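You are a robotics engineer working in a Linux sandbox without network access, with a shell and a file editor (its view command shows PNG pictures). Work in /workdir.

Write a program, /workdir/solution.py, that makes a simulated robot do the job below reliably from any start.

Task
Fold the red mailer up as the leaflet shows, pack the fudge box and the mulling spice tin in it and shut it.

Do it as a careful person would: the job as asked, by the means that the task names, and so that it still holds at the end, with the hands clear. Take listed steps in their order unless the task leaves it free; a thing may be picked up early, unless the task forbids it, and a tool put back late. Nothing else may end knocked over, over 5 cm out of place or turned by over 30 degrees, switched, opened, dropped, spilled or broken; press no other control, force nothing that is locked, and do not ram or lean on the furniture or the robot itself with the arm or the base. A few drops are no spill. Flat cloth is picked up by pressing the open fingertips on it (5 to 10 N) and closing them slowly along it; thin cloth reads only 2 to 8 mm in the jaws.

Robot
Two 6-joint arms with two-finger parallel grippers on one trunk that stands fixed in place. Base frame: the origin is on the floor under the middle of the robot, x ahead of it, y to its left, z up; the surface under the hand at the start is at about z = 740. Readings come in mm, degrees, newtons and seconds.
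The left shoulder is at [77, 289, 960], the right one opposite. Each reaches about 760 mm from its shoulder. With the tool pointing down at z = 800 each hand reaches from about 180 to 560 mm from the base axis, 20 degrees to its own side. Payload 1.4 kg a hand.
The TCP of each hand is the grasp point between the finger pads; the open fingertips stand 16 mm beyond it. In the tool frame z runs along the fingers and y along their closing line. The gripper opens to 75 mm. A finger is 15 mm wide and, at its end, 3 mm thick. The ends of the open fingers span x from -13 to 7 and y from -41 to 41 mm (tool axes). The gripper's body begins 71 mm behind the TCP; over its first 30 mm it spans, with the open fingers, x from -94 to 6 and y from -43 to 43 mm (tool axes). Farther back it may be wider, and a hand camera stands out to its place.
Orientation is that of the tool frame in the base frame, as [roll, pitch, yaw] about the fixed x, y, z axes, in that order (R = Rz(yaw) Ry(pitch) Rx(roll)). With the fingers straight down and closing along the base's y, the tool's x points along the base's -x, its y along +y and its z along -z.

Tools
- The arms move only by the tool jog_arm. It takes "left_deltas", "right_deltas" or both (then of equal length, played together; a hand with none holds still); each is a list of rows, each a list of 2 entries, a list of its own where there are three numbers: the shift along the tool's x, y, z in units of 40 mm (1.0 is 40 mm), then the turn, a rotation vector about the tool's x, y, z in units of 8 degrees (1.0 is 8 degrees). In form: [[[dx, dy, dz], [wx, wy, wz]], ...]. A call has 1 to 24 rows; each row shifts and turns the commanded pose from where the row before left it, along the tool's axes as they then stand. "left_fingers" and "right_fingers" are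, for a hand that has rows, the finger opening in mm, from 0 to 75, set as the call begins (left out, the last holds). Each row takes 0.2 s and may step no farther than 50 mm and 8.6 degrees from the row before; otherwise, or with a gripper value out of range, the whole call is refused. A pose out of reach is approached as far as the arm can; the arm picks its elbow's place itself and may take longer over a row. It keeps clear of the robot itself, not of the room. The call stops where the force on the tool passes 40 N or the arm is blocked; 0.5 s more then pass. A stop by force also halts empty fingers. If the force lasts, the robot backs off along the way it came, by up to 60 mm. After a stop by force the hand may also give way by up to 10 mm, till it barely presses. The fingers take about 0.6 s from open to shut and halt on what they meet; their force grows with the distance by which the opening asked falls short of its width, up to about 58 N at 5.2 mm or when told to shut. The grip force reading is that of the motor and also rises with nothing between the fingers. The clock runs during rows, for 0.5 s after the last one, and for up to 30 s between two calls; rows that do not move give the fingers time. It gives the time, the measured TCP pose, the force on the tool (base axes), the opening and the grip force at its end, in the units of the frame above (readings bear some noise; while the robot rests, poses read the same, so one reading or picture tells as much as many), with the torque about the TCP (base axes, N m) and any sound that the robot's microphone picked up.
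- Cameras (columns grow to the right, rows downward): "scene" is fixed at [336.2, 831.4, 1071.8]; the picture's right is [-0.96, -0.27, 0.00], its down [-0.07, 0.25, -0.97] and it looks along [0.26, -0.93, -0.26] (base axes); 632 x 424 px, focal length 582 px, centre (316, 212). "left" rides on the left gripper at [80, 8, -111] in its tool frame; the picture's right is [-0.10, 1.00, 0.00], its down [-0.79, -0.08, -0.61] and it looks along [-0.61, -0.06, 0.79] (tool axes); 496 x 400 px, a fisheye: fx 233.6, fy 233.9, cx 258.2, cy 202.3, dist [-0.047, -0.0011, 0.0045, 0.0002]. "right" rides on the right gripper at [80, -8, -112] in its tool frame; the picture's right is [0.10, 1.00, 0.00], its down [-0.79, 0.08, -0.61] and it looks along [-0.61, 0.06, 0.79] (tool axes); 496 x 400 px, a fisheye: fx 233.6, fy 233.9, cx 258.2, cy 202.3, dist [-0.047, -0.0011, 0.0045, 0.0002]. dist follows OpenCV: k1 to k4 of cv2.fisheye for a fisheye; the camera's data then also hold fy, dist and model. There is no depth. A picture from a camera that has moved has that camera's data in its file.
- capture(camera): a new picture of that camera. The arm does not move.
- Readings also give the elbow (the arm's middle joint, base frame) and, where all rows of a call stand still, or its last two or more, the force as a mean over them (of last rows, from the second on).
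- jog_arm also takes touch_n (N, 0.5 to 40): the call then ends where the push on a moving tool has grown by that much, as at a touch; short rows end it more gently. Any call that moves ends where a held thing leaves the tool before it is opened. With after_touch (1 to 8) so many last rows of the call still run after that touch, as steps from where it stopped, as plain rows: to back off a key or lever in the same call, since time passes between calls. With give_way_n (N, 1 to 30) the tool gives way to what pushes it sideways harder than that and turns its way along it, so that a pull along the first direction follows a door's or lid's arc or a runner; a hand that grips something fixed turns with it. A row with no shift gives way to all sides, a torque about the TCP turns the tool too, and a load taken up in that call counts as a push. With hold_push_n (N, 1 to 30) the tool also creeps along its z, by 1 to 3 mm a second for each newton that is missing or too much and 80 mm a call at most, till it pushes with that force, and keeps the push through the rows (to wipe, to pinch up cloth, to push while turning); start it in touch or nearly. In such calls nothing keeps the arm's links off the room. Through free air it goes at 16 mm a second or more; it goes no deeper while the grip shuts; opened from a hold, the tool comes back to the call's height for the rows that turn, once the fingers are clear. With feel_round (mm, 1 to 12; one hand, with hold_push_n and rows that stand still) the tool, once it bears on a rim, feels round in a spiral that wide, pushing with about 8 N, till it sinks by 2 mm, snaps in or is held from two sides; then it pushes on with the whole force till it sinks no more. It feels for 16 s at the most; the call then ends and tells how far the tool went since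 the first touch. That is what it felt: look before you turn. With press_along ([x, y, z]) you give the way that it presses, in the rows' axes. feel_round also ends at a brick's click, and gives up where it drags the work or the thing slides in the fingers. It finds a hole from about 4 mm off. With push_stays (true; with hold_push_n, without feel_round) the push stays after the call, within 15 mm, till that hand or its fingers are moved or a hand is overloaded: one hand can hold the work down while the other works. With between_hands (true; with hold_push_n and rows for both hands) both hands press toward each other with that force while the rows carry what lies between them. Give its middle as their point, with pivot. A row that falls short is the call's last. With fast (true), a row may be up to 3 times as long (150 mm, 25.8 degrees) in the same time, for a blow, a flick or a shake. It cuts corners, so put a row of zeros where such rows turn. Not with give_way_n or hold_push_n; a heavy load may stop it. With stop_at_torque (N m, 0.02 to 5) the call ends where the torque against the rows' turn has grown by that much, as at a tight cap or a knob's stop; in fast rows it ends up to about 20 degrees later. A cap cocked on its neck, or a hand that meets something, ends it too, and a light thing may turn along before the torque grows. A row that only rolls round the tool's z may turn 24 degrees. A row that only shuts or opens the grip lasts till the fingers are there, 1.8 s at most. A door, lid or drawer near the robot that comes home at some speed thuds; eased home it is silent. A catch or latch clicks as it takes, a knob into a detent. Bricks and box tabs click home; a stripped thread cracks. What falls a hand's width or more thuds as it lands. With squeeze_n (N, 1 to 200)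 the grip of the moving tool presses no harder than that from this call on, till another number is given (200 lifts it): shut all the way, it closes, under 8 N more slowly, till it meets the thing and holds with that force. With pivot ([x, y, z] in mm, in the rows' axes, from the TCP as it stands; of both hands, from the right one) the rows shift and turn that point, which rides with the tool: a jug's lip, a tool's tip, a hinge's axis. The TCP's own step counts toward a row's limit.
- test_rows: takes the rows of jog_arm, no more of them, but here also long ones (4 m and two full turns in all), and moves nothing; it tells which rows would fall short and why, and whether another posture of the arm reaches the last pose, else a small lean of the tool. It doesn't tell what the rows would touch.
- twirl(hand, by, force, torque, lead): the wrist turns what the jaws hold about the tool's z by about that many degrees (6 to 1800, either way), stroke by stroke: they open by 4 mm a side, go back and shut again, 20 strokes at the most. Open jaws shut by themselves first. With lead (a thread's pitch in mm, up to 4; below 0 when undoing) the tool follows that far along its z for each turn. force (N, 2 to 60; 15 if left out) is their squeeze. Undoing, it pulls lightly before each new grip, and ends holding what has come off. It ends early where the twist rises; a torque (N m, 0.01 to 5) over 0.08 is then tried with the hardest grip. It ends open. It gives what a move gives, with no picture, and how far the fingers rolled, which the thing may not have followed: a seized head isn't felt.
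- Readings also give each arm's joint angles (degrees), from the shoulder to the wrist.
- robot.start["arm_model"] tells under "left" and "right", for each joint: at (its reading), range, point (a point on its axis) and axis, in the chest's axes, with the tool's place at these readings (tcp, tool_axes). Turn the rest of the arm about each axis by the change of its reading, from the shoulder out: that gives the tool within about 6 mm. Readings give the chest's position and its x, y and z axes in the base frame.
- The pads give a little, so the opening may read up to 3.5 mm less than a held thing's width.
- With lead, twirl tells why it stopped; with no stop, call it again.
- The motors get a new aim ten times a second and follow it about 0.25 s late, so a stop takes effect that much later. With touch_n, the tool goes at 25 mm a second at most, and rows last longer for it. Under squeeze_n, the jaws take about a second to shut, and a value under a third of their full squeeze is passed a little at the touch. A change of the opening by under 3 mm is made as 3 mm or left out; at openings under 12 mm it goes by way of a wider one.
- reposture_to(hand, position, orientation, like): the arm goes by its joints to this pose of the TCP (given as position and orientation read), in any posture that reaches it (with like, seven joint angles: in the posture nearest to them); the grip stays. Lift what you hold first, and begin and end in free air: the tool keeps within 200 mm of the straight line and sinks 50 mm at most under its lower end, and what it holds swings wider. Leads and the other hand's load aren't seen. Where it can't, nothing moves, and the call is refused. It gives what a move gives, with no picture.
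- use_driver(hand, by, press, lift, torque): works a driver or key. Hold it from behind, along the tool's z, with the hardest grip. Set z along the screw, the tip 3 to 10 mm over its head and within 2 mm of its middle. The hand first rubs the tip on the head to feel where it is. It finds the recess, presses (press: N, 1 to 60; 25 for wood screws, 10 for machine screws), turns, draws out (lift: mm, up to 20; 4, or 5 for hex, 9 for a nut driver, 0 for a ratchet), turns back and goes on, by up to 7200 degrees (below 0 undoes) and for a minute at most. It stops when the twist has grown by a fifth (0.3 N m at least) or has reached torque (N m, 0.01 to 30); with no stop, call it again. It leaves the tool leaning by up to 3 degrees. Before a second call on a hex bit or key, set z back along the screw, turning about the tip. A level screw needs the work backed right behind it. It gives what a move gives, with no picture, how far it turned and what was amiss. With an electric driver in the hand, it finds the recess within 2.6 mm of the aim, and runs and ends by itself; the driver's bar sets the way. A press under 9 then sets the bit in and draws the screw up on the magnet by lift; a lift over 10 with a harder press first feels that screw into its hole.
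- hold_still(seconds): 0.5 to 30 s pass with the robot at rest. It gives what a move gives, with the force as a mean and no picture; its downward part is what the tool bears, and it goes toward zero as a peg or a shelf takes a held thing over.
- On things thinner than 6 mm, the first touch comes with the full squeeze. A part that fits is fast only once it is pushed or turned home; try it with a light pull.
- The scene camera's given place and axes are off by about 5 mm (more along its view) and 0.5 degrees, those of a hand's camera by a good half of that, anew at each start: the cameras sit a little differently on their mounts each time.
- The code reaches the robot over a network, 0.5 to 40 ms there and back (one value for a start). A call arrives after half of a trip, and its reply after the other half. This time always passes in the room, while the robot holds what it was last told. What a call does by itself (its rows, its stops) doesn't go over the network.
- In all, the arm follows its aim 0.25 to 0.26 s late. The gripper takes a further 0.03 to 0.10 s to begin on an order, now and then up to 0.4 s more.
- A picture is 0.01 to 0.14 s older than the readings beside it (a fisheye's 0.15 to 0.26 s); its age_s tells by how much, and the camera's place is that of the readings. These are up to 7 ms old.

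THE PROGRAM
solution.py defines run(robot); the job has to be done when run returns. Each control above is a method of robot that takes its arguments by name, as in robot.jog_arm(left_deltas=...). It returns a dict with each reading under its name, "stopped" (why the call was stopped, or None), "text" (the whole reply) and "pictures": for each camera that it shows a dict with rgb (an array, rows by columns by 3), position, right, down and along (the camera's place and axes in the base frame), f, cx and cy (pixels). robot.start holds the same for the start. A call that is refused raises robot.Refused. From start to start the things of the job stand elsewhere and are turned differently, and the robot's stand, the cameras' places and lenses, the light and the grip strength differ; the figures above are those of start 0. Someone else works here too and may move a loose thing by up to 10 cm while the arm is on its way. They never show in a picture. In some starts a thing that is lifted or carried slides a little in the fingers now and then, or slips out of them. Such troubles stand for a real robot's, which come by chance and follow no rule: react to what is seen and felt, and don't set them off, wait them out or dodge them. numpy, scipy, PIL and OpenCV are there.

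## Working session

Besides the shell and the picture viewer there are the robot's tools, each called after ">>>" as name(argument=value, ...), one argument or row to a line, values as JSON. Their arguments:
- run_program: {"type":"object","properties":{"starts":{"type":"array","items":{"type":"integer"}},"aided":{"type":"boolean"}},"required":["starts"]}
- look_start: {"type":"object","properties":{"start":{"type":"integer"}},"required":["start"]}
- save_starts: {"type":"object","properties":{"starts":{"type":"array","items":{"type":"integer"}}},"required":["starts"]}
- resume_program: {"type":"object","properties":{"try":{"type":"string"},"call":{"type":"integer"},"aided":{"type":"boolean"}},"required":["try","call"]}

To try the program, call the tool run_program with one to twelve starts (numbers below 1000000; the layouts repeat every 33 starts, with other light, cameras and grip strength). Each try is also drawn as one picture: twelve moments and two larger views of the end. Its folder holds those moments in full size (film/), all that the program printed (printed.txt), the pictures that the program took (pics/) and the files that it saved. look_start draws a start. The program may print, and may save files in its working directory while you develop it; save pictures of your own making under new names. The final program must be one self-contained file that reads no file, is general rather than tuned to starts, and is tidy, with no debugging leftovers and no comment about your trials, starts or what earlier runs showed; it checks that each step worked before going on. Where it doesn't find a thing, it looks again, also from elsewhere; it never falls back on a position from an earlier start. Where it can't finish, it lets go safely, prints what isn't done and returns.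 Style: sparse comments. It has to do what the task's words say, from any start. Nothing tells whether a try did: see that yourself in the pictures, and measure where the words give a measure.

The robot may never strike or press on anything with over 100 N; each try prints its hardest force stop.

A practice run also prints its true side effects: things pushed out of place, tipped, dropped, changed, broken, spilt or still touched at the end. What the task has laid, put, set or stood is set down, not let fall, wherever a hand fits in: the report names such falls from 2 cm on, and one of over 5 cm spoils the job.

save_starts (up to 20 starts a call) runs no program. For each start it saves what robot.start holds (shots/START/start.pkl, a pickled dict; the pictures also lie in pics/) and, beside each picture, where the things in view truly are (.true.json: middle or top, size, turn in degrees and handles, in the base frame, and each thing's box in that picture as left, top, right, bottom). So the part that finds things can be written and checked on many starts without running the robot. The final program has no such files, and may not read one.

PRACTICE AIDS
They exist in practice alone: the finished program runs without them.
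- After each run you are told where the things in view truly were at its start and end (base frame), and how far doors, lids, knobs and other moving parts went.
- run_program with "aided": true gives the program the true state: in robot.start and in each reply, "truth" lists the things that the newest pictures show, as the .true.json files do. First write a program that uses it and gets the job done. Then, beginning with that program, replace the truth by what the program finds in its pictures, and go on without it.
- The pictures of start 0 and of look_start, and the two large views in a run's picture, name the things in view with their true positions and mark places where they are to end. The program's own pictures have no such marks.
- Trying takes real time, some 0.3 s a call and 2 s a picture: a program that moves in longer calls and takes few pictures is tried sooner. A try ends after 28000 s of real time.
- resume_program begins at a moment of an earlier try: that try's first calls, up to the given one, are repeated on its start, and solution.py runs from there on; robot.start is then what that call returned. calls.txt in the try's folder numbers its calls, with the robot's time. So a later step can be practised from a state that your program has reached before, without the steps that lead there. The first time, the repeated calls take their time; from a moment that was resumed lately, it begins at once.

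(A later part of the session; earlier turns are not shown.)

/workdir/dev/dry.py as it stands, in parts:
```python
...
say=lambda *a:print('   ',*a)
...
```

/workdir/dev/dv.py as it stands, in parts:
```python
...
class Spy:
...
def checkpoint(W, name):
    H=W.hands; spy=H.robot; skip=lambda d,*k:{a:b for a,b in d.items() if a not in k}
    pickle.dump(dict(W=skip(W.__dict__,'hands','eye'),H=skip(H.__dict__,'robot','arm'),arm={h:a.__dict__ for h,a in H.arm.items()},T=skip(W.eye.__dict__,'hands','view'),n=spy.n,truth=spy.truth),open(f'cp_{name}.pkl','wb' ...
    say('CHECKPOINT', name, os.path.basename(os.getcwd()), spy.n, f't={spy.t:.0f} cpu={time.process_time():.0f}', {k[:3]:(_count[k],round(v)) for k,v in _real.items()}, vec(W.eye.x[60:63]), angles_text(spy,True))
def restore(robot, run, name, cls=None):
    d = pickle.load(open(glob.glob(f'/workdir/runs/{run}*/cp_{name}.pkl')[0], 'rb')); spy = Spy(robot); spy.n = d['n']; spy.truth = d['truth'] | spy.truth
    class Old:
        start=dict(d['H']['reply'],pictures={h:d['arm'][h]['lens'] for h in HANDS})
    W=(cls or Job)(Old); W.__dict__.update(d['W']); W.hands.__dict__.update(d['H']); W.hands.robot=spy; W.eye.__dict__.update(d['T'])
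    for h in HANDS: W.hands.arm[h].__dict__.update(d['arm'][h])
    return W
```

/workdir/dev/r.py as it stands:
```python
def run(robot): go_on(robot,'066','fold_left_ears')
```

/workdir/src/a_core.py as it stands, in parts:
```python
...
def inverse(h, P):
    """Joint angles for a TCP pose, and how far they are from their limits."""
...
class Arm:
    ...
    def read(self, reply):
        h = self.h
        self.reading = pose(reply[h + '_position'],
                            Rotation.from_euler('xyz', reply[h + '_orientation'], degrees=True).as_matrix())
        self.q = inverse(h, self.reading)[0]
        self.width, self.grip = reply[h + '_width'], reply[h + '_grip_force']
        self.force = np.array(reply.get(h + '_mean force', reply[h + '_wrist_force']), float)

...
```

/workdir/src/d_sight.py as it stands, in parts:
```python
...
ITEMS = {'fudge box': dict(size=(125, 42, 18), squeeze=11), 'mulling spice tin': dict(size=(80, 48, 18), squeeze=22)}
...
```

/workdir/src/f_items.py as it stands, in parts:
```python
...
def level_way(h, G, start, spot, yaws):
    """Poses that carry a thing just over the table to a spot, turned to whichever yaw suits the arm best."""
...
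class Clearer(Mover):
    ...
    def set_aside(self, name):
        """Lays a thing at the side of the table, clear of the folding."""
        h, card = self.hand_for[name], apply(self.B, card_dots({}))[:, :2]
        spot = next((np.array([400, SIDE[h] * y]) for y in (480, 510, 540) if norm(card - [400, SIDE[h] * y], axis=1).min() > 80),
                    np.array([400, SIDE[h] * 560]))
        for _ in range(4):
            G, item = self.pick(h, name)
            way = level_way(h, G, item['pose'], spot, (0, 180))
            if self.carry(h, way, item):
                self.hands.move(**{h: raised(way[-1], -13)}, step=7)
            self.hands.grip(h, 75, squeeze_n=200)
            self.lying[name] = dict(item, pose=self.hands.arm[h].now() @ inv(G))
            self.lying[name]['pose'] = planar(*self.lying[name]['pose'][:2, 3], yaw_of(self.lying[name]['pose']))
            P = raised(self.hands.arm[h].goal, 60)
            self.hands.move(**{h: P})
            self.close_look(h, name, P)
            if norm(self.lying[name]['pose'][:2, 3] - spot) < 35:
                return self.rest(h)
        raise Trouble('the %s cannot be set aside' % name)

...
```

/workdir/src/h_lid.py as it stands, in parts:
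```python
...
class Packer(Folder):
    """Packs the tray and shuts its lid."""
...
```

```bash
cd /workdir; cat dev/dv.py dev/e40.py dev/e41.py dev/mk.sh dev/lg.sh dev/dry.py dev/v.py; nproc; free -g
```

```text
# ================================================================ DEV
import os, pickle, glob, time, traceback
np.set_printoptions(precision=1, suppress=True, linewidth=220)
_lf = None; _real={}; _count={}
def say(*a):
    global _lf
    if _lf is None: _lf = open('log.txt', 'w')
    print(*a, file=_lf, flush=True)
class Spy:
    def __init__(s, robot):
        s.r = robot; s.start = robot.start; s.Refused = robot.Refused; s.n = 0; s.truth = {}; s.note(robot.start); s.t=0
    def note(s, r):
        s.t=r.get('time',0) if 'time' in r else getattr(s,'t',0)
        for t in r.get('truth', []) or []: s.truth[t['name'].replace('red mailer ', '')] = dict(t, n=s.n)
    def __getattr__(s, k):
        def f(**kw):
            t0=time.time(); r = getattr(s.r, k)(**kw); s.n += 1; s.note(r); _real[k]=_real.get(k,0)+time.time()-t0; _count[k]=_count.get(k,0)+1
            extra = [l[:160] for l in r['text'].split('\n') if l and not l.startswith(('time', 'left_', 'right_', 'chest', 'stops so far')) and 'joints allow' not in l]
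            if extra and k not in ('capture','test_rows'): say('   !', s.n, [e[:75] for e in extra], *([vec(r[h+'_wrist_force']) for h in HANDS] if r.get('stopped') else []))
            return r
        return f
SHORT = {'front wall':'F','back wall':'B','left front ear':'lfe','right front ear':'rfe','left back ear':'lbe','right back ear':'rbe','left outer wall':'lo','right outer wall':'ro','left wall top':'lt','right wall top':'rt','left inner wall':'li','right inner wall':'ri','lid':'L','left lid wing':'lw','right lid wing':'rw','tuck flap':'T'}
_shown={}
def angles_text(spy,every=False):
    o=[]
    for n, t in sorted(spy.truth.items()):
        if n in SHORT and (abs(t['now']-_shown.get(n,0))>1.5 or every and abs(t['now'])>1.5):
            _shown[n]=t['now']; o.append(f"{SHORT[n]}={t['now']:.0f}{'' if t['n']==spy.n else '?'}")
    return ' '.join(o)
PIV={'front wall':(0,-56.5),'back wall':(0,56.5),'lid':(0,119.4),'tuck flap':(0,229)}
for _h,_s in OUT.items(): PIV.update({_h+' outer wall':(93.3*_s,0),_h+' wall top':(156.3*_s,0),_h+' inner wall':(163.1*_s,0),_h+' front ear':(90*_s,-88.8),_h+' back ear':(90*_s,88.8),_h+' lid wing':(82.2*_s,172.7)})
def true_angles(spy): return {n:t['now'] for n,t in spy.truth.items() if n in PANELS}
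def true_box(spy):
    m = spy.truth['red mailer']; F=frames(true_angles(spy)); a=[[0,0]]; b=[m['centre'][:2]]
    for n,t in spy.truth.items():
        if n in PIV and t['n']==m['n']: a.append(apply(F[n],[*PIV[n],1.5])[:2]); b.append(t['pivot'][:2])
    a=np.array(a); b=np.array(b)
    o=least_squares(lambda v:np.r_[(a@rot('z',v[2])[:2,:2].T+v[:2]-b).ravel(),v[2]-m['yaw']],[*m['centre'][:2],m['yaw']],loss='soft_l1')
    return planar(*o.x)
def vec(v,d=0): return '['+' '.join(f'{x:.{d}f}'.replace('-0','0',1) if abs(x)<.5*10**-d else f'{x:.{d}f}' for x in v)+']'
def box_text(spy,B):
    m = spy.truth.get('red mailer')
    if not m: return ''
    return vec(gap(B,true_box(spy))[[0,1,5]],1)+(f" tilt{m['tilt']:.0f}" if m['tilt']>.7 else '')+('' if m['n']==spy.n else '?')
def show(W, tag, hs=HANDS, point=TIP):
    H=W.hands; spy = H.robot; o = f'[{spy.n}] {tag:7s}'; I = inv(W.B)
    for h in hs:
        a = H.arm[h]; o += f" {h[0]}:{vec(apply(I @ a.now(), point))} e{vec(apply(I @ a.now(), point) - apply(I @ a.goal, point))}"+(f" f{vec(I[:3,:3]@a.push[0])}" if a.push[0].any() else '')+f" w{a.width:.1f}"+(f' g{a.grip:.0f}' if a.grip>3 else '')
    say(o, '|', angles_text(spy), '|', box_text(spy,W.B))
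def overlay(v,e):
    im=(255*(v.pic['rgb'][:,:,::-1]/255.)**.75).astype(np.uint8); k=1.3; im=cv2.resize(im,None,fx=k,fy=k,interpolation=cv2.INTER_CUBIC)
    for c in cv2.findContours(v.free.copy(),cv2.RETR_LIST,cv2.CHAIN_APPROX_NONE)[0]: cv2.polylines(im,[((c+.5)*k).astype(np.int32)],True,(255,120,0),1)
    for u,f,d,c in zip(e['u'],e['found'],e['denied'],e['cut']):
        cv2.circle(im,tuple(np.round(((u+.5)*k-.5)*8).astype(int).tolist()),9,((255,255,0) if c else (0,255,0)) if f else (255,0,255) if d else (128,128,128),-1,cv2.LINE_AA,3)
    return im
def report_look(T,view,fit,tag,before=None):
    spy=T.hands.robot; e=fit['edges']; t=true_angles(spy); o=f"[{spy.n}] look {view.arm.h[0]} {tag} {e['found'].sum()}/{e['denied'].sum()}/{len(e['u'])} s{fit['surprise']:.0f}"
    if before: o+=' d'+vec(gap(inv(before[0])@before[1],inv(T.B)@view.camera()),1)
    A=T.angles if tag=='ok' else dict(zip(CREASES,fit['angles']))
    o+=' '+' '.join(f"{SHORT[n]}={A[n]:.0f}~{T.doubt(n):.0f}({t.get(n,np.nan):.0f})" for n in CREASES if abs(A[n]-t.get(n,A[n]))>2.5 or T.doubt(n)>3 or n in getattr(T,'searched',()))
    say(o,'|',box_text(spy,T.B))
    cv2.imwrite(f'L{spy.n}_{tag}.jpg',overlay(view,e))
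def dump_look(T,view,search):
    spy=T.hands.robot; arms={h:{k:v for k,v in a.__dict__.items() if k!='lens'} for h,a in T.hands.arm.items()}
    pickle.dump(dict(x=T.x,P=T.P.astype(np.float32),rocking=T.rocking,edge=T.table_edge,pic=view.pic,h=view.arm.h,arms=arms,search=search,truth=spy.truth,n=spy.n,extra={k:v for k,v in T.__dict__.items() if k not in ('hands','x','P','view')}),open(f'L{spy.n}.pkl','wb'))
def report_item(W,name,item):
    spy=W.hands.robot; t=spy.truth.get(name)
    if item is None: return say(f'[{spy.n}] item',name[:5],'NOT SEEN')
    o=f"[{spy.n}] item {name[:5]} {vec([*item['pose'][:2,3],yaw_of(item['pose'])])} e{item['error']:.1f} {item['size'][2]}"
    if t: g=gap(planar(*t['centre'][:2],t['yaw']),item['pose']); o+=' off'+vec([g[0],g[1],wrap(g[5],180)])
    say(o)
def snap(W, cam, tag):
    p = W.hands.picture(cam); cv2.imwrite(f'{tag}_{cam}.png', p['rgb'][:, :, ::-1]); return p
def checkpoint(W, name):
    H=W.hands; spy=H.robot; skip=lambda d,*k:{a:b for a,b in d.items() if a not in k}
    pickle.dump(dict(W=skip(W.__dict__,'hands','eye'),H=skip(H.__dict__,'robot','arm'),arm={h:a.__dict__ for h,a in H.arm.items()},T=skip(W.eye.__dict__,'hands','view'),n=spy.n,truth=spy.truth),open(f'cp_{name}.pkl','wb'))
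    say('CHECKPOINT', name, os.path.basename(os.getcwd()), spy.n, f't={spy.t:.0f} cpu={time.process_time():.0f}', {k[:3]:(_count[k],round(v)) for k,v in _real.items()}, vec(W.eye.x[60:63]), angles_text(spy,True))
def restore(robot, run, name, cls=None):
    d = pickle.load(open(glob.glob(f'/workdir/runs/{run}*/cp_{name}.pkl')[0], 'rb')); spy = Spy(robot); spy.n = d['n']; spy.truth = d['truth'] | spy.truth
    class Old:
        start=dict(d['H']['reply'],pictures={h:d['arm'][h]['lens'] for h in HANDS})
    W=(cls or Job)(Old); W.__dict__.update(d['W']); W.hands.__dict__.update(d['H']); W.hands.robot=spy; W.eye.__dict__.update(d['T'])
    for h in HANDS: W.hands.arm[h].__dict__.update(d['arm'][h])
    return W
Job=Clearer
def run(robot):
    W=Clearer(Spy(robot))
    try:
        W.survey(); say('edge',W.edges); checkpoint(W,'survey')
        for n in ITEMS: report_item(W,n,W.lying[n])
        for n in ITEMS: W.set_aside(n)
        checkpoint(W,'aside')
        W.lay_out_blank(); checkpoint(W,'laid')
    except Exception: say(traceback.format_exc())
Job=Packer
STEPS='lift_front_wall fold_back_wall fold_front_wall fold_right_ears fold_left_ears fold_left_side fold_right_side pack_both fold_tuck fold_wings turn_for_shutting shut'.split()
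def go_on(robot,run,name,until=None):
    W=restore(robot,run,name)
    try:
        for n in STEPS[STEPS.index(name)+1 if name in STEPS else 0:]:
            getattr(W,n)(); checkpoint(W,n)
            if n==until: break
    except Exception: say(traceback.format_exc()[-900:])
    return W
#!/bin/bash
cd /workdir; cat src/*.py dev/dv.py "$@" > solution.py
#!/bin/bash
# compact log: lg.sh [run] [tail n]
cd /workdir; d=$(ls -d runs/${1:-}* | tail -1); echo $d; tail -${2:-200} $d/log.txt | sed -E 's/ +/ /g' | sed -E 's/ w0.0 g4[0-9]//g; s/ \| \|/ |/' | cut -c1-${3:-220}; tail -15 $d/printed.txt
"""Kinematic dry run: python dev/dry.py start [start...]"""
import glob,pickle,json,sys,time,traceback
import os; os.chdir('/workdir')
for f in sorted(glob.glob('src/*.py')): exec(compile(open(f).read(),f,'exec'))
np.set_printoptions(precision=0, suppress=True, linewidth=220)
V='-v' in sys.argv
say=lambda *a:print('   ',*a)
show=snap=report_item=checkpoint=lambda *a,**k:None
CAL_MEAN[12:]=0
class Fake:
    class Refused(Exception): pass
    def __init__(s,st):
        s.start=st; s.r={k:v for k,v in st.items() if k!='pictures'}; s.t=0; s.n=0; s.pics=0; s.closed={h:0 for h in HANDS}; s.worst={}; s.tag=''; s.leaf=None
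        s.P={h:pose(st[h+'_position'],Rotation.from_euler('xyz',st[h+'_orientation'],degrees=True).as_matrix()) for h in HANDS}
    def note(s,k,v):
        if v<s.worst.get(k,(1e9,))[0]: s.worst[k]=(round(v),s.where)
    def jog_arm(s,**o):
        s.n+=1; s.r['text']=''; s.r['stopped']=None; f=sys._getframe()
        while f and f.f_code.co_name in ('jog_arm','send','move','go','travel','reach','approach','settle','grip','insist','inspect','measure','rest'): f=f.f_back
        s.where=f'{f.f_code.co_name}:{f.f_lineno}'
        for h in HANDS:
            if h+'_fingers' in o:
                w=o[h+'_fingers']; s.r[h+'_width']=max(w,s.closed[h]) if o.get('squeeze_n',200)<200 else w
                if w==13: s.r['text']='click'
        for i in range(max(len(o.get(h+'_deltas',[])) for h in HANDS)):
            s.t+=.2; b={}
            for h in HANDS:
                if h+'_deltas' in o: d=o[h+'_deltas'][i]; s.P[h]=s.P[h]@nudge(np.r_[np.array(d[0])*40,np.array(d[1])*8])
                q,m=inverse(h,s.P[h]); b[h]=arm_balls(h,q,s.r[h+'_width'])
                if h+'_deltas' in o:
                    s.note('joint',m); s.note('stand',stand_gap(h,b[h]))
                    if s.leaf is not None: s.note('leaf',ball_gap(b[h],s.leaf))
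            s.note('arms',ball_gap(b['left'],b['right']))
        if s.leaf is not None and hasattr(s,'W'): s.note('card-leaf',ball_gap(np.c_[(X:=apply(s.W.B,card_dots(s.W.angles))[::3]),0*X[:,0]],s.leaf))
        s.t+=.5
        for h in HANDS: s.r[h+'_position']=s.P[h][:3,3].tolist(); s.r[h+'_orientation']=Rotation.from_matrix(s.P[h][:3,:3]).as_euler('xyz',degrees=True).tolist()
        return dict(s.r)
    def capture(s,camera): s.pics+=1; return s.start
    def hold_still(s,seconds): return dict(s.r)
def fake_look(self,h,search=None,**k):
    R=self.hands.robot; R.pics+=1
    if self.P[62,62]>90**2: self.x[60:63]=R.box
    if search: 
        p=self.promise(h,self.hands.arm[h].goal,list(search))
        if V or p>3: say('look',h,list(search),'promise %.1f'%p)
    self.P=np.diag(np.minimum(np.diag(self.P),1)); self.view=self.hands; return True
Tracker.look=fake_look
View=lambda hands,h:hands
near_edge=lambda v:v.robot.edge
def find_item(v,name,floor=TABLE,**k):
    W=v.robot.W; it=W.lying.get(name) or v.robot.items[name]
    return dict(it,pose=W.B@pose([0,3,floor-TABLE])) if floor>TABLE else dict(it)
_aims=Hands.aims_for
def aims_for(self,h,poses,pushes,point): self.arm[h].drag*=0; return _aims(self,h,poses,0*pushes,point)
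Hands.aims_for=aims_for
_take=Folder.take; _pick=Clearer.pick
def take(self,h,P,way,opening,width): self.hands.robot.closed[h]=width; return _take(self,h,P,way,opening,width)
def pick(self,h,name): self.hands.robot.closed[h]=ITEMS[name]['size'][1]; return _pick(self,h,name)
Folder.take=take; Clearer.pick=pick
def setup(s):
    st=pickle.load(open(f'shots/{s}/start.pkl','rb')); R=Fake(st)
    T={t['name']:t for f in glob.glob(f'shots/{s}/pics/*.true.json') for t in json.load(open(f))['things']}; m=T['red mailer']; R.box=[*m['centre'][:2],m['yaw']]
    R.items={n:dict(pose=planar(*T[n]['centre'][:2],T[n]['yaw']),size=ITEMS[n]['size'],error=1,whole=True) for n in ITEMS}; R.edge=230; R.T=T
    return R
if __name__=='__main__':
  for s in [int(a) for a in sys.argv[1:] if a.isdigit()]:
    R=setup(s); W=R.W=globals().get('Packer',Folder)(R); t0=time.time(); print('start',s,np.array(R.box))
    steps=[W.survey,*[lambda n=n:W.set_aside(n) for n in ITEMS],W.lay_out_blank]
    if '-1' not in sys.argv: steps+=[getattr(W,n) for n in 'lift_front_wall fold_back_wall fold_front_wall fold_right_ears fold_left_ears fold_left_side fold_right_side pack_both fold_tuck fold_wings turn_for_shutting shut'.split() if hasattr(W,n)]
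    try:
        for f in steps:
            f()
            if V or '-1' not in sys.argv: print(f.__name__,f't={R.t:.0f} n={R.n} pics={R.pics} cpu={time.time()-t0:.0f}',{k:v for k,v in R.worst.items() if v[0]<12}); R.worst={}
    except Exception: print(traceback.format_exc()[-700:])
    if '-1' in sys.argv: print(f't={R.t:.0f} n={R.n} pics={R.pics} cpu={time.time()-t0:.0f}',{k:v for k,v in R.worst.items() if v[0]<12})
import sys,glob,os
sys.path.insert(0,'/workdir/dev')
from mont import mont
from PIL import Image
# usage: v.py run tag1 tag2 ... [crop=l,t,r,b] [cols=n] [w=px]
a=sys.argv[1:]; o=dict(x.split('=') for x in a if '=' in x); a=[x for x in a if '=' not in x]
runs=sorted(glob.glob('/workdir/runs/*'))
d=runs[-1] if a[0]=='-' else [r for r in runs if os.path.basename(r).startswith(a[0])][-1]
fs=[]
for t in a[1:]: fs+=sorted(glob.glob(f'{d}/{t}_*.png') or glob.glob(f'{d}/{t}.png') or glob.glob(f'{d}/{t}'),key=os.path.getmtime)
ims=[]
for f in fs:
    im=Image.open(f).convert('RGB')
    if 'crop' in o and im.size[0]>600: im=im.crop(tuple(map(int,o['crop'].split(','))))
    if 'hcrop' in o and im.size[0]==496: im=im.crop(tuple(map(int,o['hcrop'].split(','))))
    ims.append(im.point(lambda v:int(255*(v/255)**.75)))
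w=int(o.get('w',520)); cols=min(int(o.get('cols',3)),len(ims))
mont(ims,'/workdir/dev/a.png',cols,(w,int(w*ims[0].size[1]/ims[0].size[0])),[os.path.basename(f)[:-4] for f in fs])
2
               total        used        free      shared  buff/cache   available
Mem:               3           0           3           0           0           3
Swap:              0           0           0
```

```bash
cd /workdir; python - <<'E'
import re
p='src/f_items.py'; s=open(p).read()
s=s.replace("""            way = level_way(h, G, item['pose'], spot, (0, 180))
""","""            way = level_way(h, G, item['pose'], spot, (0, 180))
            if min(inverse(h, P)[1] for P in way[2:]) < 5:
                way = level_way(h, G, item['pose'], spot, range(0, 360, 30))
""")
open(p,'w').write(s)
E
python dev/dry.py 11 -1
cat > dev/e42.py <<'E'
Job=Packer
STEPS='survey set_both_aside lay_out_blank lift_front_wall fold_back_wall fold_front_wall fold_right_ears fold_left_ears fold_left_side fold_right_side pack_both fold_tuck fold_wings turn_for_shutting shut'.split()
Packer.set_both_aside=lambda W:[W.set_aside(n) for n in ITEMS]
def go_on(robot,run=None,name=None,until=None):
    W=restore(robot,run,name) if run else Job(Spy(robot))
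    try:
        for n in STEPS[STEPS.index(name)+1 if name in STEPS else 0:]:
            getattr(W,n)(); checkpoint(W,n)
            if n==until: break
    except Exception: say(traceback.format_exc()[-900:])
    return W
E
echo "def run(robot): go_on(robot)" > dev/r.py; dev/mk.sh dev/e42.py dev/r.py; df -h /workdir | tail -1
```

```text
start 11 [434. -18.  97.]
    drag [114  86] [-114  -86] 13 of 13
    drag [106 185] [-114  -86] 3 of 3
t=100 n=43 pics=16 cpu=2 {'joint': (9, 'close_look:109')}
/dev/vda        252G  2.4G   79G   3% /
```

>>> run_program(
  starts=[2,13,11],
  aided=true,
)

```text
start 2: the program ran to its end; ended at 271 s after 160 calls; force stops 2, the hardest at 41 N; side effects: none; picture: runs/068_start2/film.png
truly, at the start (base frame, mm): red mailer middle [394.0, 55.0, 741.0], turned -88.0 degrees; fudge box middle [485.0, 322.0, 749.0], turned 28.0 degrees; red mailer inside top [398.0, 55.0, 743.0], turned -88.0 degrees; mulling spice tin middle [320.0, -296.0, 749.0], turned -126.0 degrees; red mailer right front ear middle [312.0, -63.0, 741.0], turned to -0.0 degrees (shut 90.0, open 0.0); red mailer right inner wall middle [402.0, -139.0, 741.0], turned to 0.0 degrees (shut 90.0, open 0.0); red mailer right wall top middle [401.0, -105.0, 741.0], turned to 0.0 degrees (shut 90.0, open 0.0); red mailer right outer wall middle [399.0, -70.0, 741.0], turned to -0.0 degrees (shut 90.0, open 0.0); red mailer front wall middle [306.0, 51.0, 741.0], turned to 0.0 degrees (shut 90.0, open 0.0); red mailer right back ear middle [485.0, -56.0, 741.0], turned to 0.0 degrees (shut 90.0, open 0.0); red mailer back wall middle [482.0, 59.0, 741.0], turned to -0.0 degrees (shut 90.0, open 0.0); red mailer right lid wing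 middle [573.0, -43.0, 741.0], turned to 0.0 degrees (shut 90.0, open 0.0); red mailer left front ear middle [303.0, 166.0, 741.0], turned to -0.0 degrees (shut 90.0, open 0.0); red mailer left outer wall middle [389.0, 180.0, 741.0], turned to -0.0 degrees (shut 90.0, open 0.0); red mailer lid middle [568.0, 62.0, 741.0], turned to -0.0 degrees (shut 90.0, open 0.0); red mailer left inner wall middle [386.0, 249.0, 741.0], turned to 0.0 degrees (shut 90.0, open 0.0)
truly, at the end (base frame, mm): red mailer middle [393.0, -296.0, 741.0], turned 5.0 degrees; fudge box middle [405.0, 482.0, 749.0], turned 0.0 degrees; red mailer inside top [393.0, -292.0, 743.0], turned 5.0 degrees; mulling spice tin middle [403.0, -480.0, 749.0], turned 180.0 degrees; red mailer left lid wing middle [281.0, -212.0, 854.0], turned to 0.0 degrees (shut 90.0, open 0.0); red mailer left back ear middle [273.0, -239.0, 770.0], turned to -1.3 degrees (shut 90.0, open 0.0); red mailer back wall middle [388.0, -230.0, 772.0], turned to 71.5 degrees (shut 90.0, open 0.0); red mailer lid middle [386.0, -204.0, 854.0], turned to 1.2 degrees (shut 90.0, open 0.0); red mailer left outer wall middle [269.0, -306.0, 742.0], turned to 0.0 degrees (shut 90.0, open 0.0); red mailer left wall top middle [234.0, -309.0, 742.0], turned to 0.1 degrees (shut 90.0, open 0.0); red mailer left front ear middle [285.0, -386.0, 759.0], turned to 0.0 degrees (shut 90.0, open 0.0); red mailer front wall middle [400.0, -378.0, 759.0], turned to 34.5 degrees (shut 90.0, open 0.0); red mailer tuck flap middle [384.0, -179.0, 933.0], turned to 0.4 degrees (shut 90.0, open 0.0); red mailer right lid wing middle [491.0, -195.0, 854.0], turned to 0.0 degrees (shut 90.0, open 0.0); red mailer left inner wall middle [200.0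, -312.0, 742.0], turned to -0.0 degrees (shut 90.0, open 0.0); red mailer right back ear middle [502.0, -220.0, 770.0], turned to -1.3 degrees (shut 90.0, open 0.0)
truly, parts that move: red mailer right front ear turns from 90 (shut) to 0 (open) degrees: -0 at the start, -0 to -0 on the way, 0 at the end; red mailer right inner wall turns from 90 (shut) to 0 (open) degrees: 0 at the start, 0 to 1.1 on the way, 1 at the end; red mailer right wall top turns from 90 (shut) to 0 (open) degrees: 0 at the start, -0.1 to 1.1 on the way, 1.1 at the end; red mailer right outer wall turns from 90 (shut) to 0 (open) degrees: -0 at the start, -0 to 1.4 on the way, -0 at the end; red mailer front wall turns from 90 (shut) to 0 (open) degrees: 0 at the start, 0 to 76.6 on the way, 34.5 at the end; red mailer right back ear turns from 90 (shut) to 0 (open) degrees: 0 at the start, -1.4 to 12.9 on the way, -1.3 at the end; red mailer back wall turns from 90 (shut) to 0 (open) degrees: -0 at the start, -0 to 130.2 on the way, 71.5 at the end; red mailer right lid wing turns from 90 (shut) to 0 (open) degrees: 0 at the start, 0 to 0.1 on the way, 0 at the end

start 13: the program ran to its end; ended at 238 s after 140 calls; force stops 0; side effects: none; picture: runs/068_start13/film.png
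truly, at the start (base frame, mm): red mailer middle [406.0, 78.0, 741.0], turned -74.0 degrees; fudge box middle [277.0, 409.0, 749.0], turned -10.0 degrees; red mailer inside top [410.0, 79.0, 743.0], turned -74.0 degrees; mulling spice tin middle [468.0, -221.0, 749.0], turned 7.0 degrees; red mailer left inner wall middle [351.0, 264.0, 741.0], turned to 0.0 degrees (shut 90.0, open 0.0); red mailer right front ear middle [356.0, -57.0, 741.0], turned to -0.0 degrees (shut 90.0, open 0.0); red mailer left wall top middle [361.0, 232.0, 741.0], turned to 0.0 degrees (shut 90.0, open 0.0); red mailer left outer wall middle [371.0, 198.0, 741.0], turned to -0.0 degrees (shut 90.0, open 0.0); red mailer right outer wall middle [442.0, -42.0, 741.0], turned to -0.0 degrees (shut 90.0, open 0.0); red mailer front wall middle [322.0, 53.0, 741.0], turned to 0.0 degrees (shut 90.0, open 0.0); red mailer right wall top middle [452.0, -75.0, 741.0], turned to 0.0 degrees (shut 90.0, open 0.0); red mailer left back ear middle [457.0, 213.0, 741.0], turned to 0.0 degrees (shut 90.0, open 0.0); red mailer left front ear middle [291.0, 164.0, 741.0], turned to -0.0 degrees (shut 90.0, open 0.0); red mailer right inner wall middle [461.0, -108.0, 741.0], turned to 0.0 degrees (shut 90.0, open 0.0); red mailer left lid wing middle [544.0, 229.0, 741.0], turned to 0.0 degrees (shut 90.0, open 0.0); red mailer right back ear middle [522.0, -7.0, 741.0], turned to 0.0 degrees (shut 90.0, open 0.0)
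truly, at the end (base frame, mm): red mailer middle [358.0, -297.0, 741.0], turned -12.0 degrees; fudge box middle [411.0, 488.0, 749.0], turned 0.0 degrees; red mailer inside top [359.0, -294.0, 743.0], turned -12.0 degrees; mulling spice tin middle [401.0, -475.0, 749.0], turned 0.0 degrees; red mailer lid middle [377.0, -208.0, 854.0], turned to 0.9 degrees (shut 90.0, open 0.0); red mailer back wall middle [372.0, -233.0, 772.0], turned to 72.5 degrees (shut 90.0, open 0.0); red mailer front wall middle [340.0, -381.0, 754.0], turned to 22.9 degrees (shut 90.0, open 0.0); red mailer right back ear middle [484.0, -257.0, 770.0], turned to -1.2 degrees (shut 90.0, open 0.0); red mailer right outer wall middle [480.0, -324.0, 742.0], turned to 0.0 degrees (shut 90.0, open 0.0); red mailer tuck flap middle [382.0, -186.0, 934.0], turned to 0.2 degrees (shut 90.0, open 0.0); red mailer left lid wing middle [274.0, -186.0, 855.0], turned to -0.0 degrees (shut 90.0, open 0.0); red mailer right front ear middle [453.0, -404.0, 753.0], turned to 0.0 degrees (shut 90.0, open 0.0); red mailer left back ear middle [260.0, -209.0, 770.0], turned to -1.2 degrees (shut 90.0, open 0.0); red mailer left outer wall middle [236.0, -271.0, 742.0], turned to 0.0 degrees (shut 90.0, open 0.0); red mailer right wall top middle [514.0, -331.0, 742.0], turned to 0.9 degrees (shut 90.0, open 0.0); red mailer left front ear middle [228.0, -356.0, 753.0], turned to 0.0 degrees (shut 90.0, open 0.0)
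truly, parts that move: red mailer left inner wall turns from 90 (shut) to 0 (open) degrees: 0 at the start, 0 to 0 on the way, -0 at the end; red mailer right front ear turns from 90 (shut) to 0 (open) degrees: -0 at the start, -0.1 to -0 on the way, 0 at the end; red mailer left wall top turns from 90 (shut) to 0 (open) degrees: 0 at the start, 0 to 0.1 on the way, 0 at the end; red mailer left outer wall turns from 90 (shut) to 0 (open) degrees: -0 at the start, -0 to -0 on the way, 0 at the end; red mailer right outer wall turns from 90 (shut) to 0 (open) degrees: -0 at the start, -0 to 0.5 on the way, 0 at the end; red mailer front wall turns from 90 (shut) to 0 (open) degrees: 0 at the start, -0.1 to 51.8 on the way, 22.9 at the end; red mailer right wall top turns from 90 (shut) to 0 (open) degrees: 0 at the start, -0.1 to 1 on the way, 0.9 at the end; red mailer left back ear turns from 90 (shut) to 0 (open) degrees: 0 at the start, -1.4 to 0 on the way, -1.2 at the end

start 11: the program ran to its end; ended at 510 s after 274 calls; force stops 1, the hardest at 44 N; side effects: gift box front is still touched; gift box left roll is still touched; picture: runs/068_start11/film.png
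truly, at the start (base frame, mm): red mailer middle [434.0, -18.0, 741.0], turned 97.0 degrees; fudge box middle [654.0, 241.0, 749.0], turned 110.0 degrees; red mailer inside top [430.0, -19.0, 743.0], turned 97.0 degrees; mulling spice tin middle [601.0, -340.0, 749.0], turned 121.0 degrees; red mailer right inner wall middle [410.0, 175.0, 741.0], turned to 0.0 degrees (shut 90.0, open 0.0); red mailer left inner wall middle [457.0, -211.0, 741.0], turned to 0.0 degrees (shut 90.0, open 0.0); red mailer right wall top middle [414.0, 141.0, 741.0], turned to 0.0 degrees (shut 90.0, open 0.0); red mailer left wall top middle [453.0, -177.0, 741.0], turned to 0.0 degrees (shut 90.0, open 0.0); red mailer left lid wing middle [273.0, -144.0, 741.0], turned to 0.0 degrees (shut 90.0, open 0.0)
truly, at the end (base frame, mm): red mailer middle [429.0, -6.0, 741.0], turned -90.0 degrees; mulling spice tin middle [402.0, -480.0, 749.0], turned -179.0 degrees; red mailer left wall top middle [428.0, 97.0, 806.0], turned to 41.7 degrees (shut 90.0, open 0.0); red mailer front wall middle [374.0, -7.0, 773.0], turned to 91.4 degrees (shut 90.0, open 0.0); red mailer right front ear middle [399.0, -96.0, 771.0], turned to 89.7 degrees (shut 90.0, open 0.0); red mailer left inner wall middle [429.0, 65.0, 804.0], turned to 67.9 degrees (shut 90.0, open 0.0); red mailer left front ear middle [398.0, 84.0, 771.0], turned to 89.5 degrees (shut 90.0, open 0.0); red mailer left outer wall middle [429.0, 93.0, 773.0], turned to 79.4 degrees (shut 90.0, open 0.0); red mailer left back ear middle [465.0, 85.0, 775.0], turned to 87.2 degrees (shut 90.0, open 0.0); red mailer right back ear middle [467.0, -100.0, 775.0], turned to 81.2 degrees (shut 90.0, open 0.0); red mailer right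 outer wall middle [430.0, -131.0, 742.0], turned to 0.6 degrees (shut 90.0, open 0.0); red mailer left lid wing middle [504.0, 100.0, 858.0], turned to 0.0 degrees (shut 90.0, open 0.0); red mailer back wall middle [491.0, -6.0, 773.0], turned to 81.2 degrees (shut 90.0, open 0.0); red mailer right wall top middle [431.0, -166.0, 742.0], turned to 0.6 degrees (shut 90.0, open 0.0); red mailer lid middle [504.0, -5.0, 858.0], turned to -0.7 degrees (shut 90.0, open 0.0); red mailer right lid wing middle [505.0, -111.0, 858.0], turned to 0.0 degrees (shut 90.0, open 0.0)
truly, parts that move: red mailer right inner wall turns from 90 (shut) to 0 (open) degrees: 0 at the start, 0 to 1.2 on the way, 0.8 at the end; red mailer left inner wall turns from 90 (shut) to 0 (open) degrees: 0 at the start, 0 to 117.5 on the way, 67.9 at the end; red mailer right wall top turns from 90 (shut) to 0 (open) degrees: 0 at the start, 0 to 1.1 on the way, 0.6 at the end; red mailer left wall top turns from 90 (shut) to 0 (open) degrees: 0 at the start, -0.1 to 72.6 on the way, 41.7 at the end; red mailer left lid wing turns from 90 (shut) to 0 (open) degrees: 0 at the start, 0 to 0 on the way, 0 at the end; red mailer right back ear turns from 90 (shut) to 0 (open) degrees: -0 at the start, -17.1 to 157.5 on the way, 81.2 at the end; red mailer right outer wall turns from 90 (shut) to 0 (open) degrees: -0 at the start, -0 to 4 on the way, 0.6 at the end; red mailer right lid wing turns from 90 (shut) to 0 (open) degrees: 0 at the start, 0 to 0 on the way, 0 at the end
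```

```bash
cd /workdir; for s in 2 13 11; do stat -c '%y %n' runs/068_start$s/log.txt runs/068_start$s/cp_survey.pkl; done; dev/lg.sh 068_start2 60 200; dev/lg.sh 068_start13 40 200
```

```text
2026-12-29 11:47:19.179189297 +0000 runs/068_start2/log.txt
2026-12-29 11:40:36.580959497 +0000 runs/068_start2/cp_survey.pkl
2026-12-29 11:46:45.425779726 +0000 runs/068_start13/log.txt
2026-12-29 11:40:29.033763851 +0000 runs/068_start13/cp_survey.pkl
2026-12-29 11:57:19.429806468 +0000 runs/068_start11/log.txt
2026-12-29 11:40:42.441764416 +0000 runs/068_start11/cp_survey.pkl
runs/068_start2
CHECKPOINT survey 068_start2 18 t=34 cpu=7 {'cap': (9, 13), 'jog': (9, 26)} [395 53 -88] 
[20] item fudge [481 318 27] e2.1 18 off[-5 -2 -1]
[23] picked l:[-261 98 6] e[0 1 2] w40.5 g11 | [-1.9 -0.7 0.1]
[29] item fudge [400 476 4] e2.2 18 off[-5 -6 4]
[32] item mulli [317 -297 57] e1.7 18 off[3 -2 3]
[36] picked r:[347 -93 4] e[0 0 0] w47.8 g17 | [-1.1 -1.5 0.5]
[42] item mulli [401 -477 -1] e1.2 18 off[2 -3 -1]
CHECKPOINT set_both_aside 068_start2 43 t=76 cpu=8 {'cap': (13, 17), 'jog': (30, 78)} [395 53 -88] 
drag [-106 185] [114 -86] 8 of 8
[46] look r ok 173/1/193 s9 d[-0.9 0.4 0.5 -0.2 -0.2 0.2] | [-1.2 -1.6 0.4]
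[51] look r ok 197/2/230 s2 d[4.0 -14.1 -11.3 0.0 0.7 -0.8] | [-2.8 -1.1 0.3]
[52] look l ok 180/0/192 s5 d[-1.2 0.5 2.0 0.0 -0.3 0.2] | [-1.6 -0.6 0.0]
drag [-114 86] [190 0] 13 of 13
[55] look r ok 150/1/158 s3 d[0.0 -0.1 -0.1 0.2 -0.1 -0.1] | [-1.8 -0.7 0.0]
[61] look r ok 124/1/134 s11 d[17.8 10.9 27.7 -0.6 17.0 -6.8] | [-3.4 3.3 -0.2]
[62] look l ok 169/0/231 s9 d[4.0 2.0 0.4 -0.3 -0.2 0.0] | [-0.6 3.4 -0.2]
drag [-106 185] [114 -86] 4 of 4
[65] look r ok 127/1/141 s3 d[-0.9 0.0 -0.3 0.0 0.0 -0.1] | [-0.3 2.6 -0.1]
[70] look r ok 146/1/155 s1 d[-4.8 7.3 7.5 0.0 1.8 -1.7] | [0.7 0.6 -0.1]
[71] look l ok 202/6/249 s1 d[0.3 -0.3 0.4 0.0 0.0 0.0] | [0.8 0.6 -0.1]
CHECKPOINT lay_out_blank 068_start2 72 t=122 cpu=11 {'cap': (22, 27), 'jog': (50, 162)} [378 -151 3] 
[74] look r ok 153/1/172 s6 d[-1.4 0.1 0.0 0.0 0.0 0.0] | [1.4 -0.4 -0.1]
[82] pinched r:[-31 -52 5] e[-1 -1 2] f[0 0 -18] w69.9 g13 | [1.5 -1.8 0.0]
[83] rolled r:[-31 -53 3] e[-1 -1 0] f[0 0 -18] w54.3 | F=22 | [1.5 0.1 -0.1]
[86] look r ok 210/2/227 s4 d[1.2 1.2 0.5 -0.2 0.2 0.0] F=22~1(22) | [0.9 1.7 0.1]
[88] look r ok 129/0/155 s4 d[-1.4 0.5 0.8 0.1 0.1 -0.2] | [1.4 1.1 0.3]
[96] pinched r:[-31 -56 6] e[-1 0 2] f[0 0 -18] w60.8 g10 | [1.4 -2.7 0.5]
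[97] rolled r:[-31 -58 7] e[-1 -1 3] f[0 0 -18] w52.7 g13 | F=77 | [1.5 -2.3 0.6]
[100] look r ok 205/1/219 s3 d[4.4 0.7 -0.5 0.1 -0.3 0.2] F=36~1(35) | [0.5 1.0 0.1]
CHECKPOINT lift_front_wall 068_start2 100 t=168 cpu=14 {'cap': (26, 31), 'jog': (74, 223)} [379 -154 2] F=35
[102] look r ok 134/0/137 s3 d[-1.0 0.1 -0.3 0.1 -0.2 0.1] | [0.2 0.4 0.0]
[110] pinched r:[109 51 8] e[5 2 4] f[0 0 -20] w66.4 g14 | [0.2 2.0 0.1]
[111] rolled r:[108 49 6] e[0 -2 2] f[0 0 -20] w60.2 g13 | B=53 rbe=13 | [0.7 1.4 -0.1] tilt1
[117] look l ok 179/13/222 s4 d[-0.5 2.2 3.9 0.2 -0.1 -0.1] B=16~0(16) | [-0.1 1.3 0.3]
[119] look l ok 123/0/241 s3 d[1.1 1.8 1.0 0.3 0.2 -0.2] | [0.1 1.4 0.1]
[121] b127 l:[-8 36 33] e[-8 10 -18] f[0 -2 -7] r:[3 -27 7] e[0 2 3] f[0 0 -16] | B=130 rbe=-0 | [0.0 1.4 0.1]
 ! 123 ['stopped in row 5 (left hand): the force on the tool passed its limit at 40 '] [0 0 0] [0 1 0]
[125] b139 l:[-18 32 4] e[0 0 0] w0.0 | B=84 | [-0.2 -48.4 -1.3]
[129] look r ok 117/3/131 s18 d[11.2 -22.0 5.2 0.8 0.3 -0.5] B=70~1(69) lbe=1~4(-1) rbe=-0~1(-1) | [1.3 -2.7 -0.4]
[134] look l ok 129/0/133 s6 d[1.2 0.3 -2.9 -0.2 0.2 -0.2] | [0.7 -0.7 -0.2]
[135] b127 l:[-5 32 34] e[-5 7 -17] f[0 -2 -6] w0.0 r:[0 -27 6] e[1 2 3] f[0 0 -16] | B=130 | [0.7 -0.8 -0.2]
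 ! 137 ['stopped in row 5 (left hand): the force on the tool passed its limit at 41 '] [1 0 3] [-0 0 1]
[139] b139 l:[-13 36 0] e[0 0 0] w0.0 | B=86 | [0.8 -34.4 -1.9]
[143] look r ok 130/12/163 s17 d[4.8 -11.9 0.3 3.4 1.5 -2.0] B=71~1(71) lbe=3~2(-1) rbe=-0~1(-1) | [2.4 -2.9 0.1]
[148] look l ok 117/0/125 s5 d[0.4 -0.2 -2.5 0.0 0.0 -0.1] lbe=2~1(-1) | [1.2 -1.1 0.3]
[149] b127 l:[-7 32 32] e[-7 7 -19] f[0 -2 -6] w0.0 r:[-2 -28 6] e[-1 1 3] f[0 0 -16] | B=130 | [1.1 -1.2 0.3]
[151] b139 l:[-13 33 3] e[-13 18 -40] f[0 -5 -14] w0.0 | B=89 L=2 | [11.3 -39.7 11.1]
[152] b147 l:[-13 31 3] e[-13 20 -34] f[0 -8 -24] w0.0 | [13.2 -42.8 9.4]
[153] b152 l:[-13 30 4] e[-13 23 -29] f[0 -10 -30] w0.0 | [13.6 -43.7 8.9]
 ! 154 ['stopped in row 3 (left hand): the arm was blocked (forearm on something out'] [-2 4 2] [0 0 1]
[156] b156 l:[-21 33 0] e[0 0 0] w0.0 | B=87 | [14.3 -48.6 7.4]
[160] look r ok 169/3/187 s28 d[16.9 -52.5 -10.4 -5.9 -2.6 3.1] B=71~1(72) lbe=-0~1(-1) rbe=-2~1(-1) | [1.7 0.6 0.2]
Traceback (most recent call last):
 File "solution.py", line 2074, in go_on
 getattr(W,n)(); checkpoint(W,n)
 ~~~~~~~~~~~~^^
 File "solution.py", line 1578, in fold_back_wall
 raise Trouble('the back wall does not stay up')
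<run_path>.Trouble: the back wall does not stay up

runs/068_start13
CHECKPOINT lay_out_blank 068_start13 66 t=113 cpu=10 {'cap': (21, 25), 'jog': (45, 154)} [378 -151 4] 
[68] look r ok 160/2/175 s5 d[-1.1 0.1 -0.1 0.1 -0.1 0.0] | [1.7 4.8 -0.1]
[73] pinched r:[-29 -51 6] e[1 1 3] f[0 0 -18] w69.4 g11 | [1.7 4.0 0.0]
[74] rolled r:[-29 -54 6] e[0 -3 2] f[0 0 -18] w58.9 g10 | F=52 | [1.8 6.2 0.1]
[77] look r ok 194/6/245 s2 d[-1.2 0.0 1.0 0.0 -0.1 0.2] F=24~1(23) | [3.6 6.6 -0.1]
CHECKPOINT lift_front_wall 068_start13 77 t=133 cpu=12 {'cap': (23, 27), 'jog': (54, 188)} [376 -151 4] F=23
[79] look r ok 138/0/140 s8 d[1.6 -1.1 -1.4 0.2 0.1 -0.2] | [2.6 7.5 0.1]
[87] pinched r:[106 48 10] e[2 1 5] f[0 0 -20] w69.4 g13 | [2.8 8.6 0.2]
[88] rolled r:[105 53 6] e[0 5 2] f[0 0 -20] w56.6 | B=52 rbe=7 | [2.7 7.4 -0.2]
[94] look l ok 193/2/215 s6 d[2.3 -0.3 1.3 0.1 0.3 -0.2] B=18~0(18) | [1.6 9.0 0.1]
[96] look l ok 105/0/251 s1 d[-0.4 0.5 0.2 -0.1 -0.1 0.0] | [2.0 9.3 0.2]
[98] b127 l:[-12 38 35] e[-12 13 -15] f[0 -2 -7] r:[3 -28 7] e[0 1 3] f[0 0 -16] | B=126 rbe=0 | [2.0 9.2 0.2]
[100] b139 l:[-22 39 4] e[-22 23 -39] f[0 -4 -11] | B=82 | [-7.3 -37.3 -9.2]
[101] b147 l:[-22 37 6] e[-22 27 -31] f[0 -7 -20] | [-6.9 -39.0 -10.0]
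[102] b152 l:[-22 36 7] e[-22 29 -26] f[0 -9 -25] | [-6.8 -39.8 -10.4]
[103] b156 l:[-23 35 7] e[-23 30 -22] f[0 -10 -28] | [-6.2 -41.2 -11.1]
[107] look r ok 153/0/163 s44 d[-4.8 14.8 39.3 8.1 7.9 -2.4] B=68~1(66) lbe=0~2(-0) rbe=-3~2(-0) | [1.5 5.2 -0.5]
[112] look l ok 114/1/119 s5 d[0.3 1.7 -0.8 -0.2 -0.1 0.0] | [1.4 6.7 -0.5]
[113] b127 l:[-9 31 36] e[-9 5 -14] f[0 -2 -7] r:[-1 -28 6] e[-1 1 3] f[0 0 -16] | B=131 | [1.4 6.7 -0.4]
[115] b139 l:[-20 31 5] e[-20 16 -38] f[0 -4 -13] | B=86 rbe=-1 | [2.6 -30.4 3.3]
[116] b147 l:[-20 29 7] e[-20 19 -30] f[0 -8 -22] | [3.6 -33.3 1.9]
[117] b152 l:[-20 28 9] e[-20 20 -24] f[0 -10 -28] | [3.8 -33.8 1.5]
 ! 118 ['stopped in row 3 (left hand): the arm was blocked (forearm on something out'] [0 1 0] [1 0 0]
[120] b156 l:[-29 29 1] e[0 0 0] | [4.2 -38.9 -0.3]
[124] look r ok 174/0/182 s14 d[11.1 -5.8 21.4 0.1 0.1 -0.1] B=73~1(71) lbe=-1~2(-1) rbe=-1~1(-1) | [3.0 3.8 -0.3]
[129] look l ok 110/1/112 s7 d[1.9 0.4 -2.8 0.3 0.0 0.1] | [1.4 6.2 -0.5]
[130] b127 l:[-8 33 32] e[-8 7 -18] f[0 -2 -6] r:[-1 -27 6] e[0 2 2] f[0 0 -16] | B=132 | [1.3 6.1 -0.4]
[132] b139 l:[-16 32 5] e[-16 16 -38] f[0 -5 -14] | B=81 | [-0.9 -43.8 -2.5]
[133] b147 l:[-17 30 8] e[-17 20 -29] f[0 -8 -24] | [-0.3 -46.7 -3.7]
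 ! 134 ['stopped in row 3 (left hand): the arm was blocked (forearm on something out'] [1 2 2] [-1 0 0]
[136] b152 l:[-20 35 1] e[0 0 0] | [0.3 -47.7 -4.4]
[140] look r ok 160/0/164 s25 d[10.3 -2.4 30.9 3.0 2.9 -0.8] B=73~1(72) lbe=-3~3(-1) rbe=-0~1(-1) | [2.1 5.1 -0.2]
Traceback (most recent call last):
 File "solution.py", line 2074, in go_on
 getattr(W,n)(); checkpoint(W,n)
 ~~~~~~~~~~~~^^
 File "solution.py", line 1578, in fold_back_wall
 raise Trouble('the back wall does not stay up')
<run_path>.Trouble: the back wall does not stay up
```

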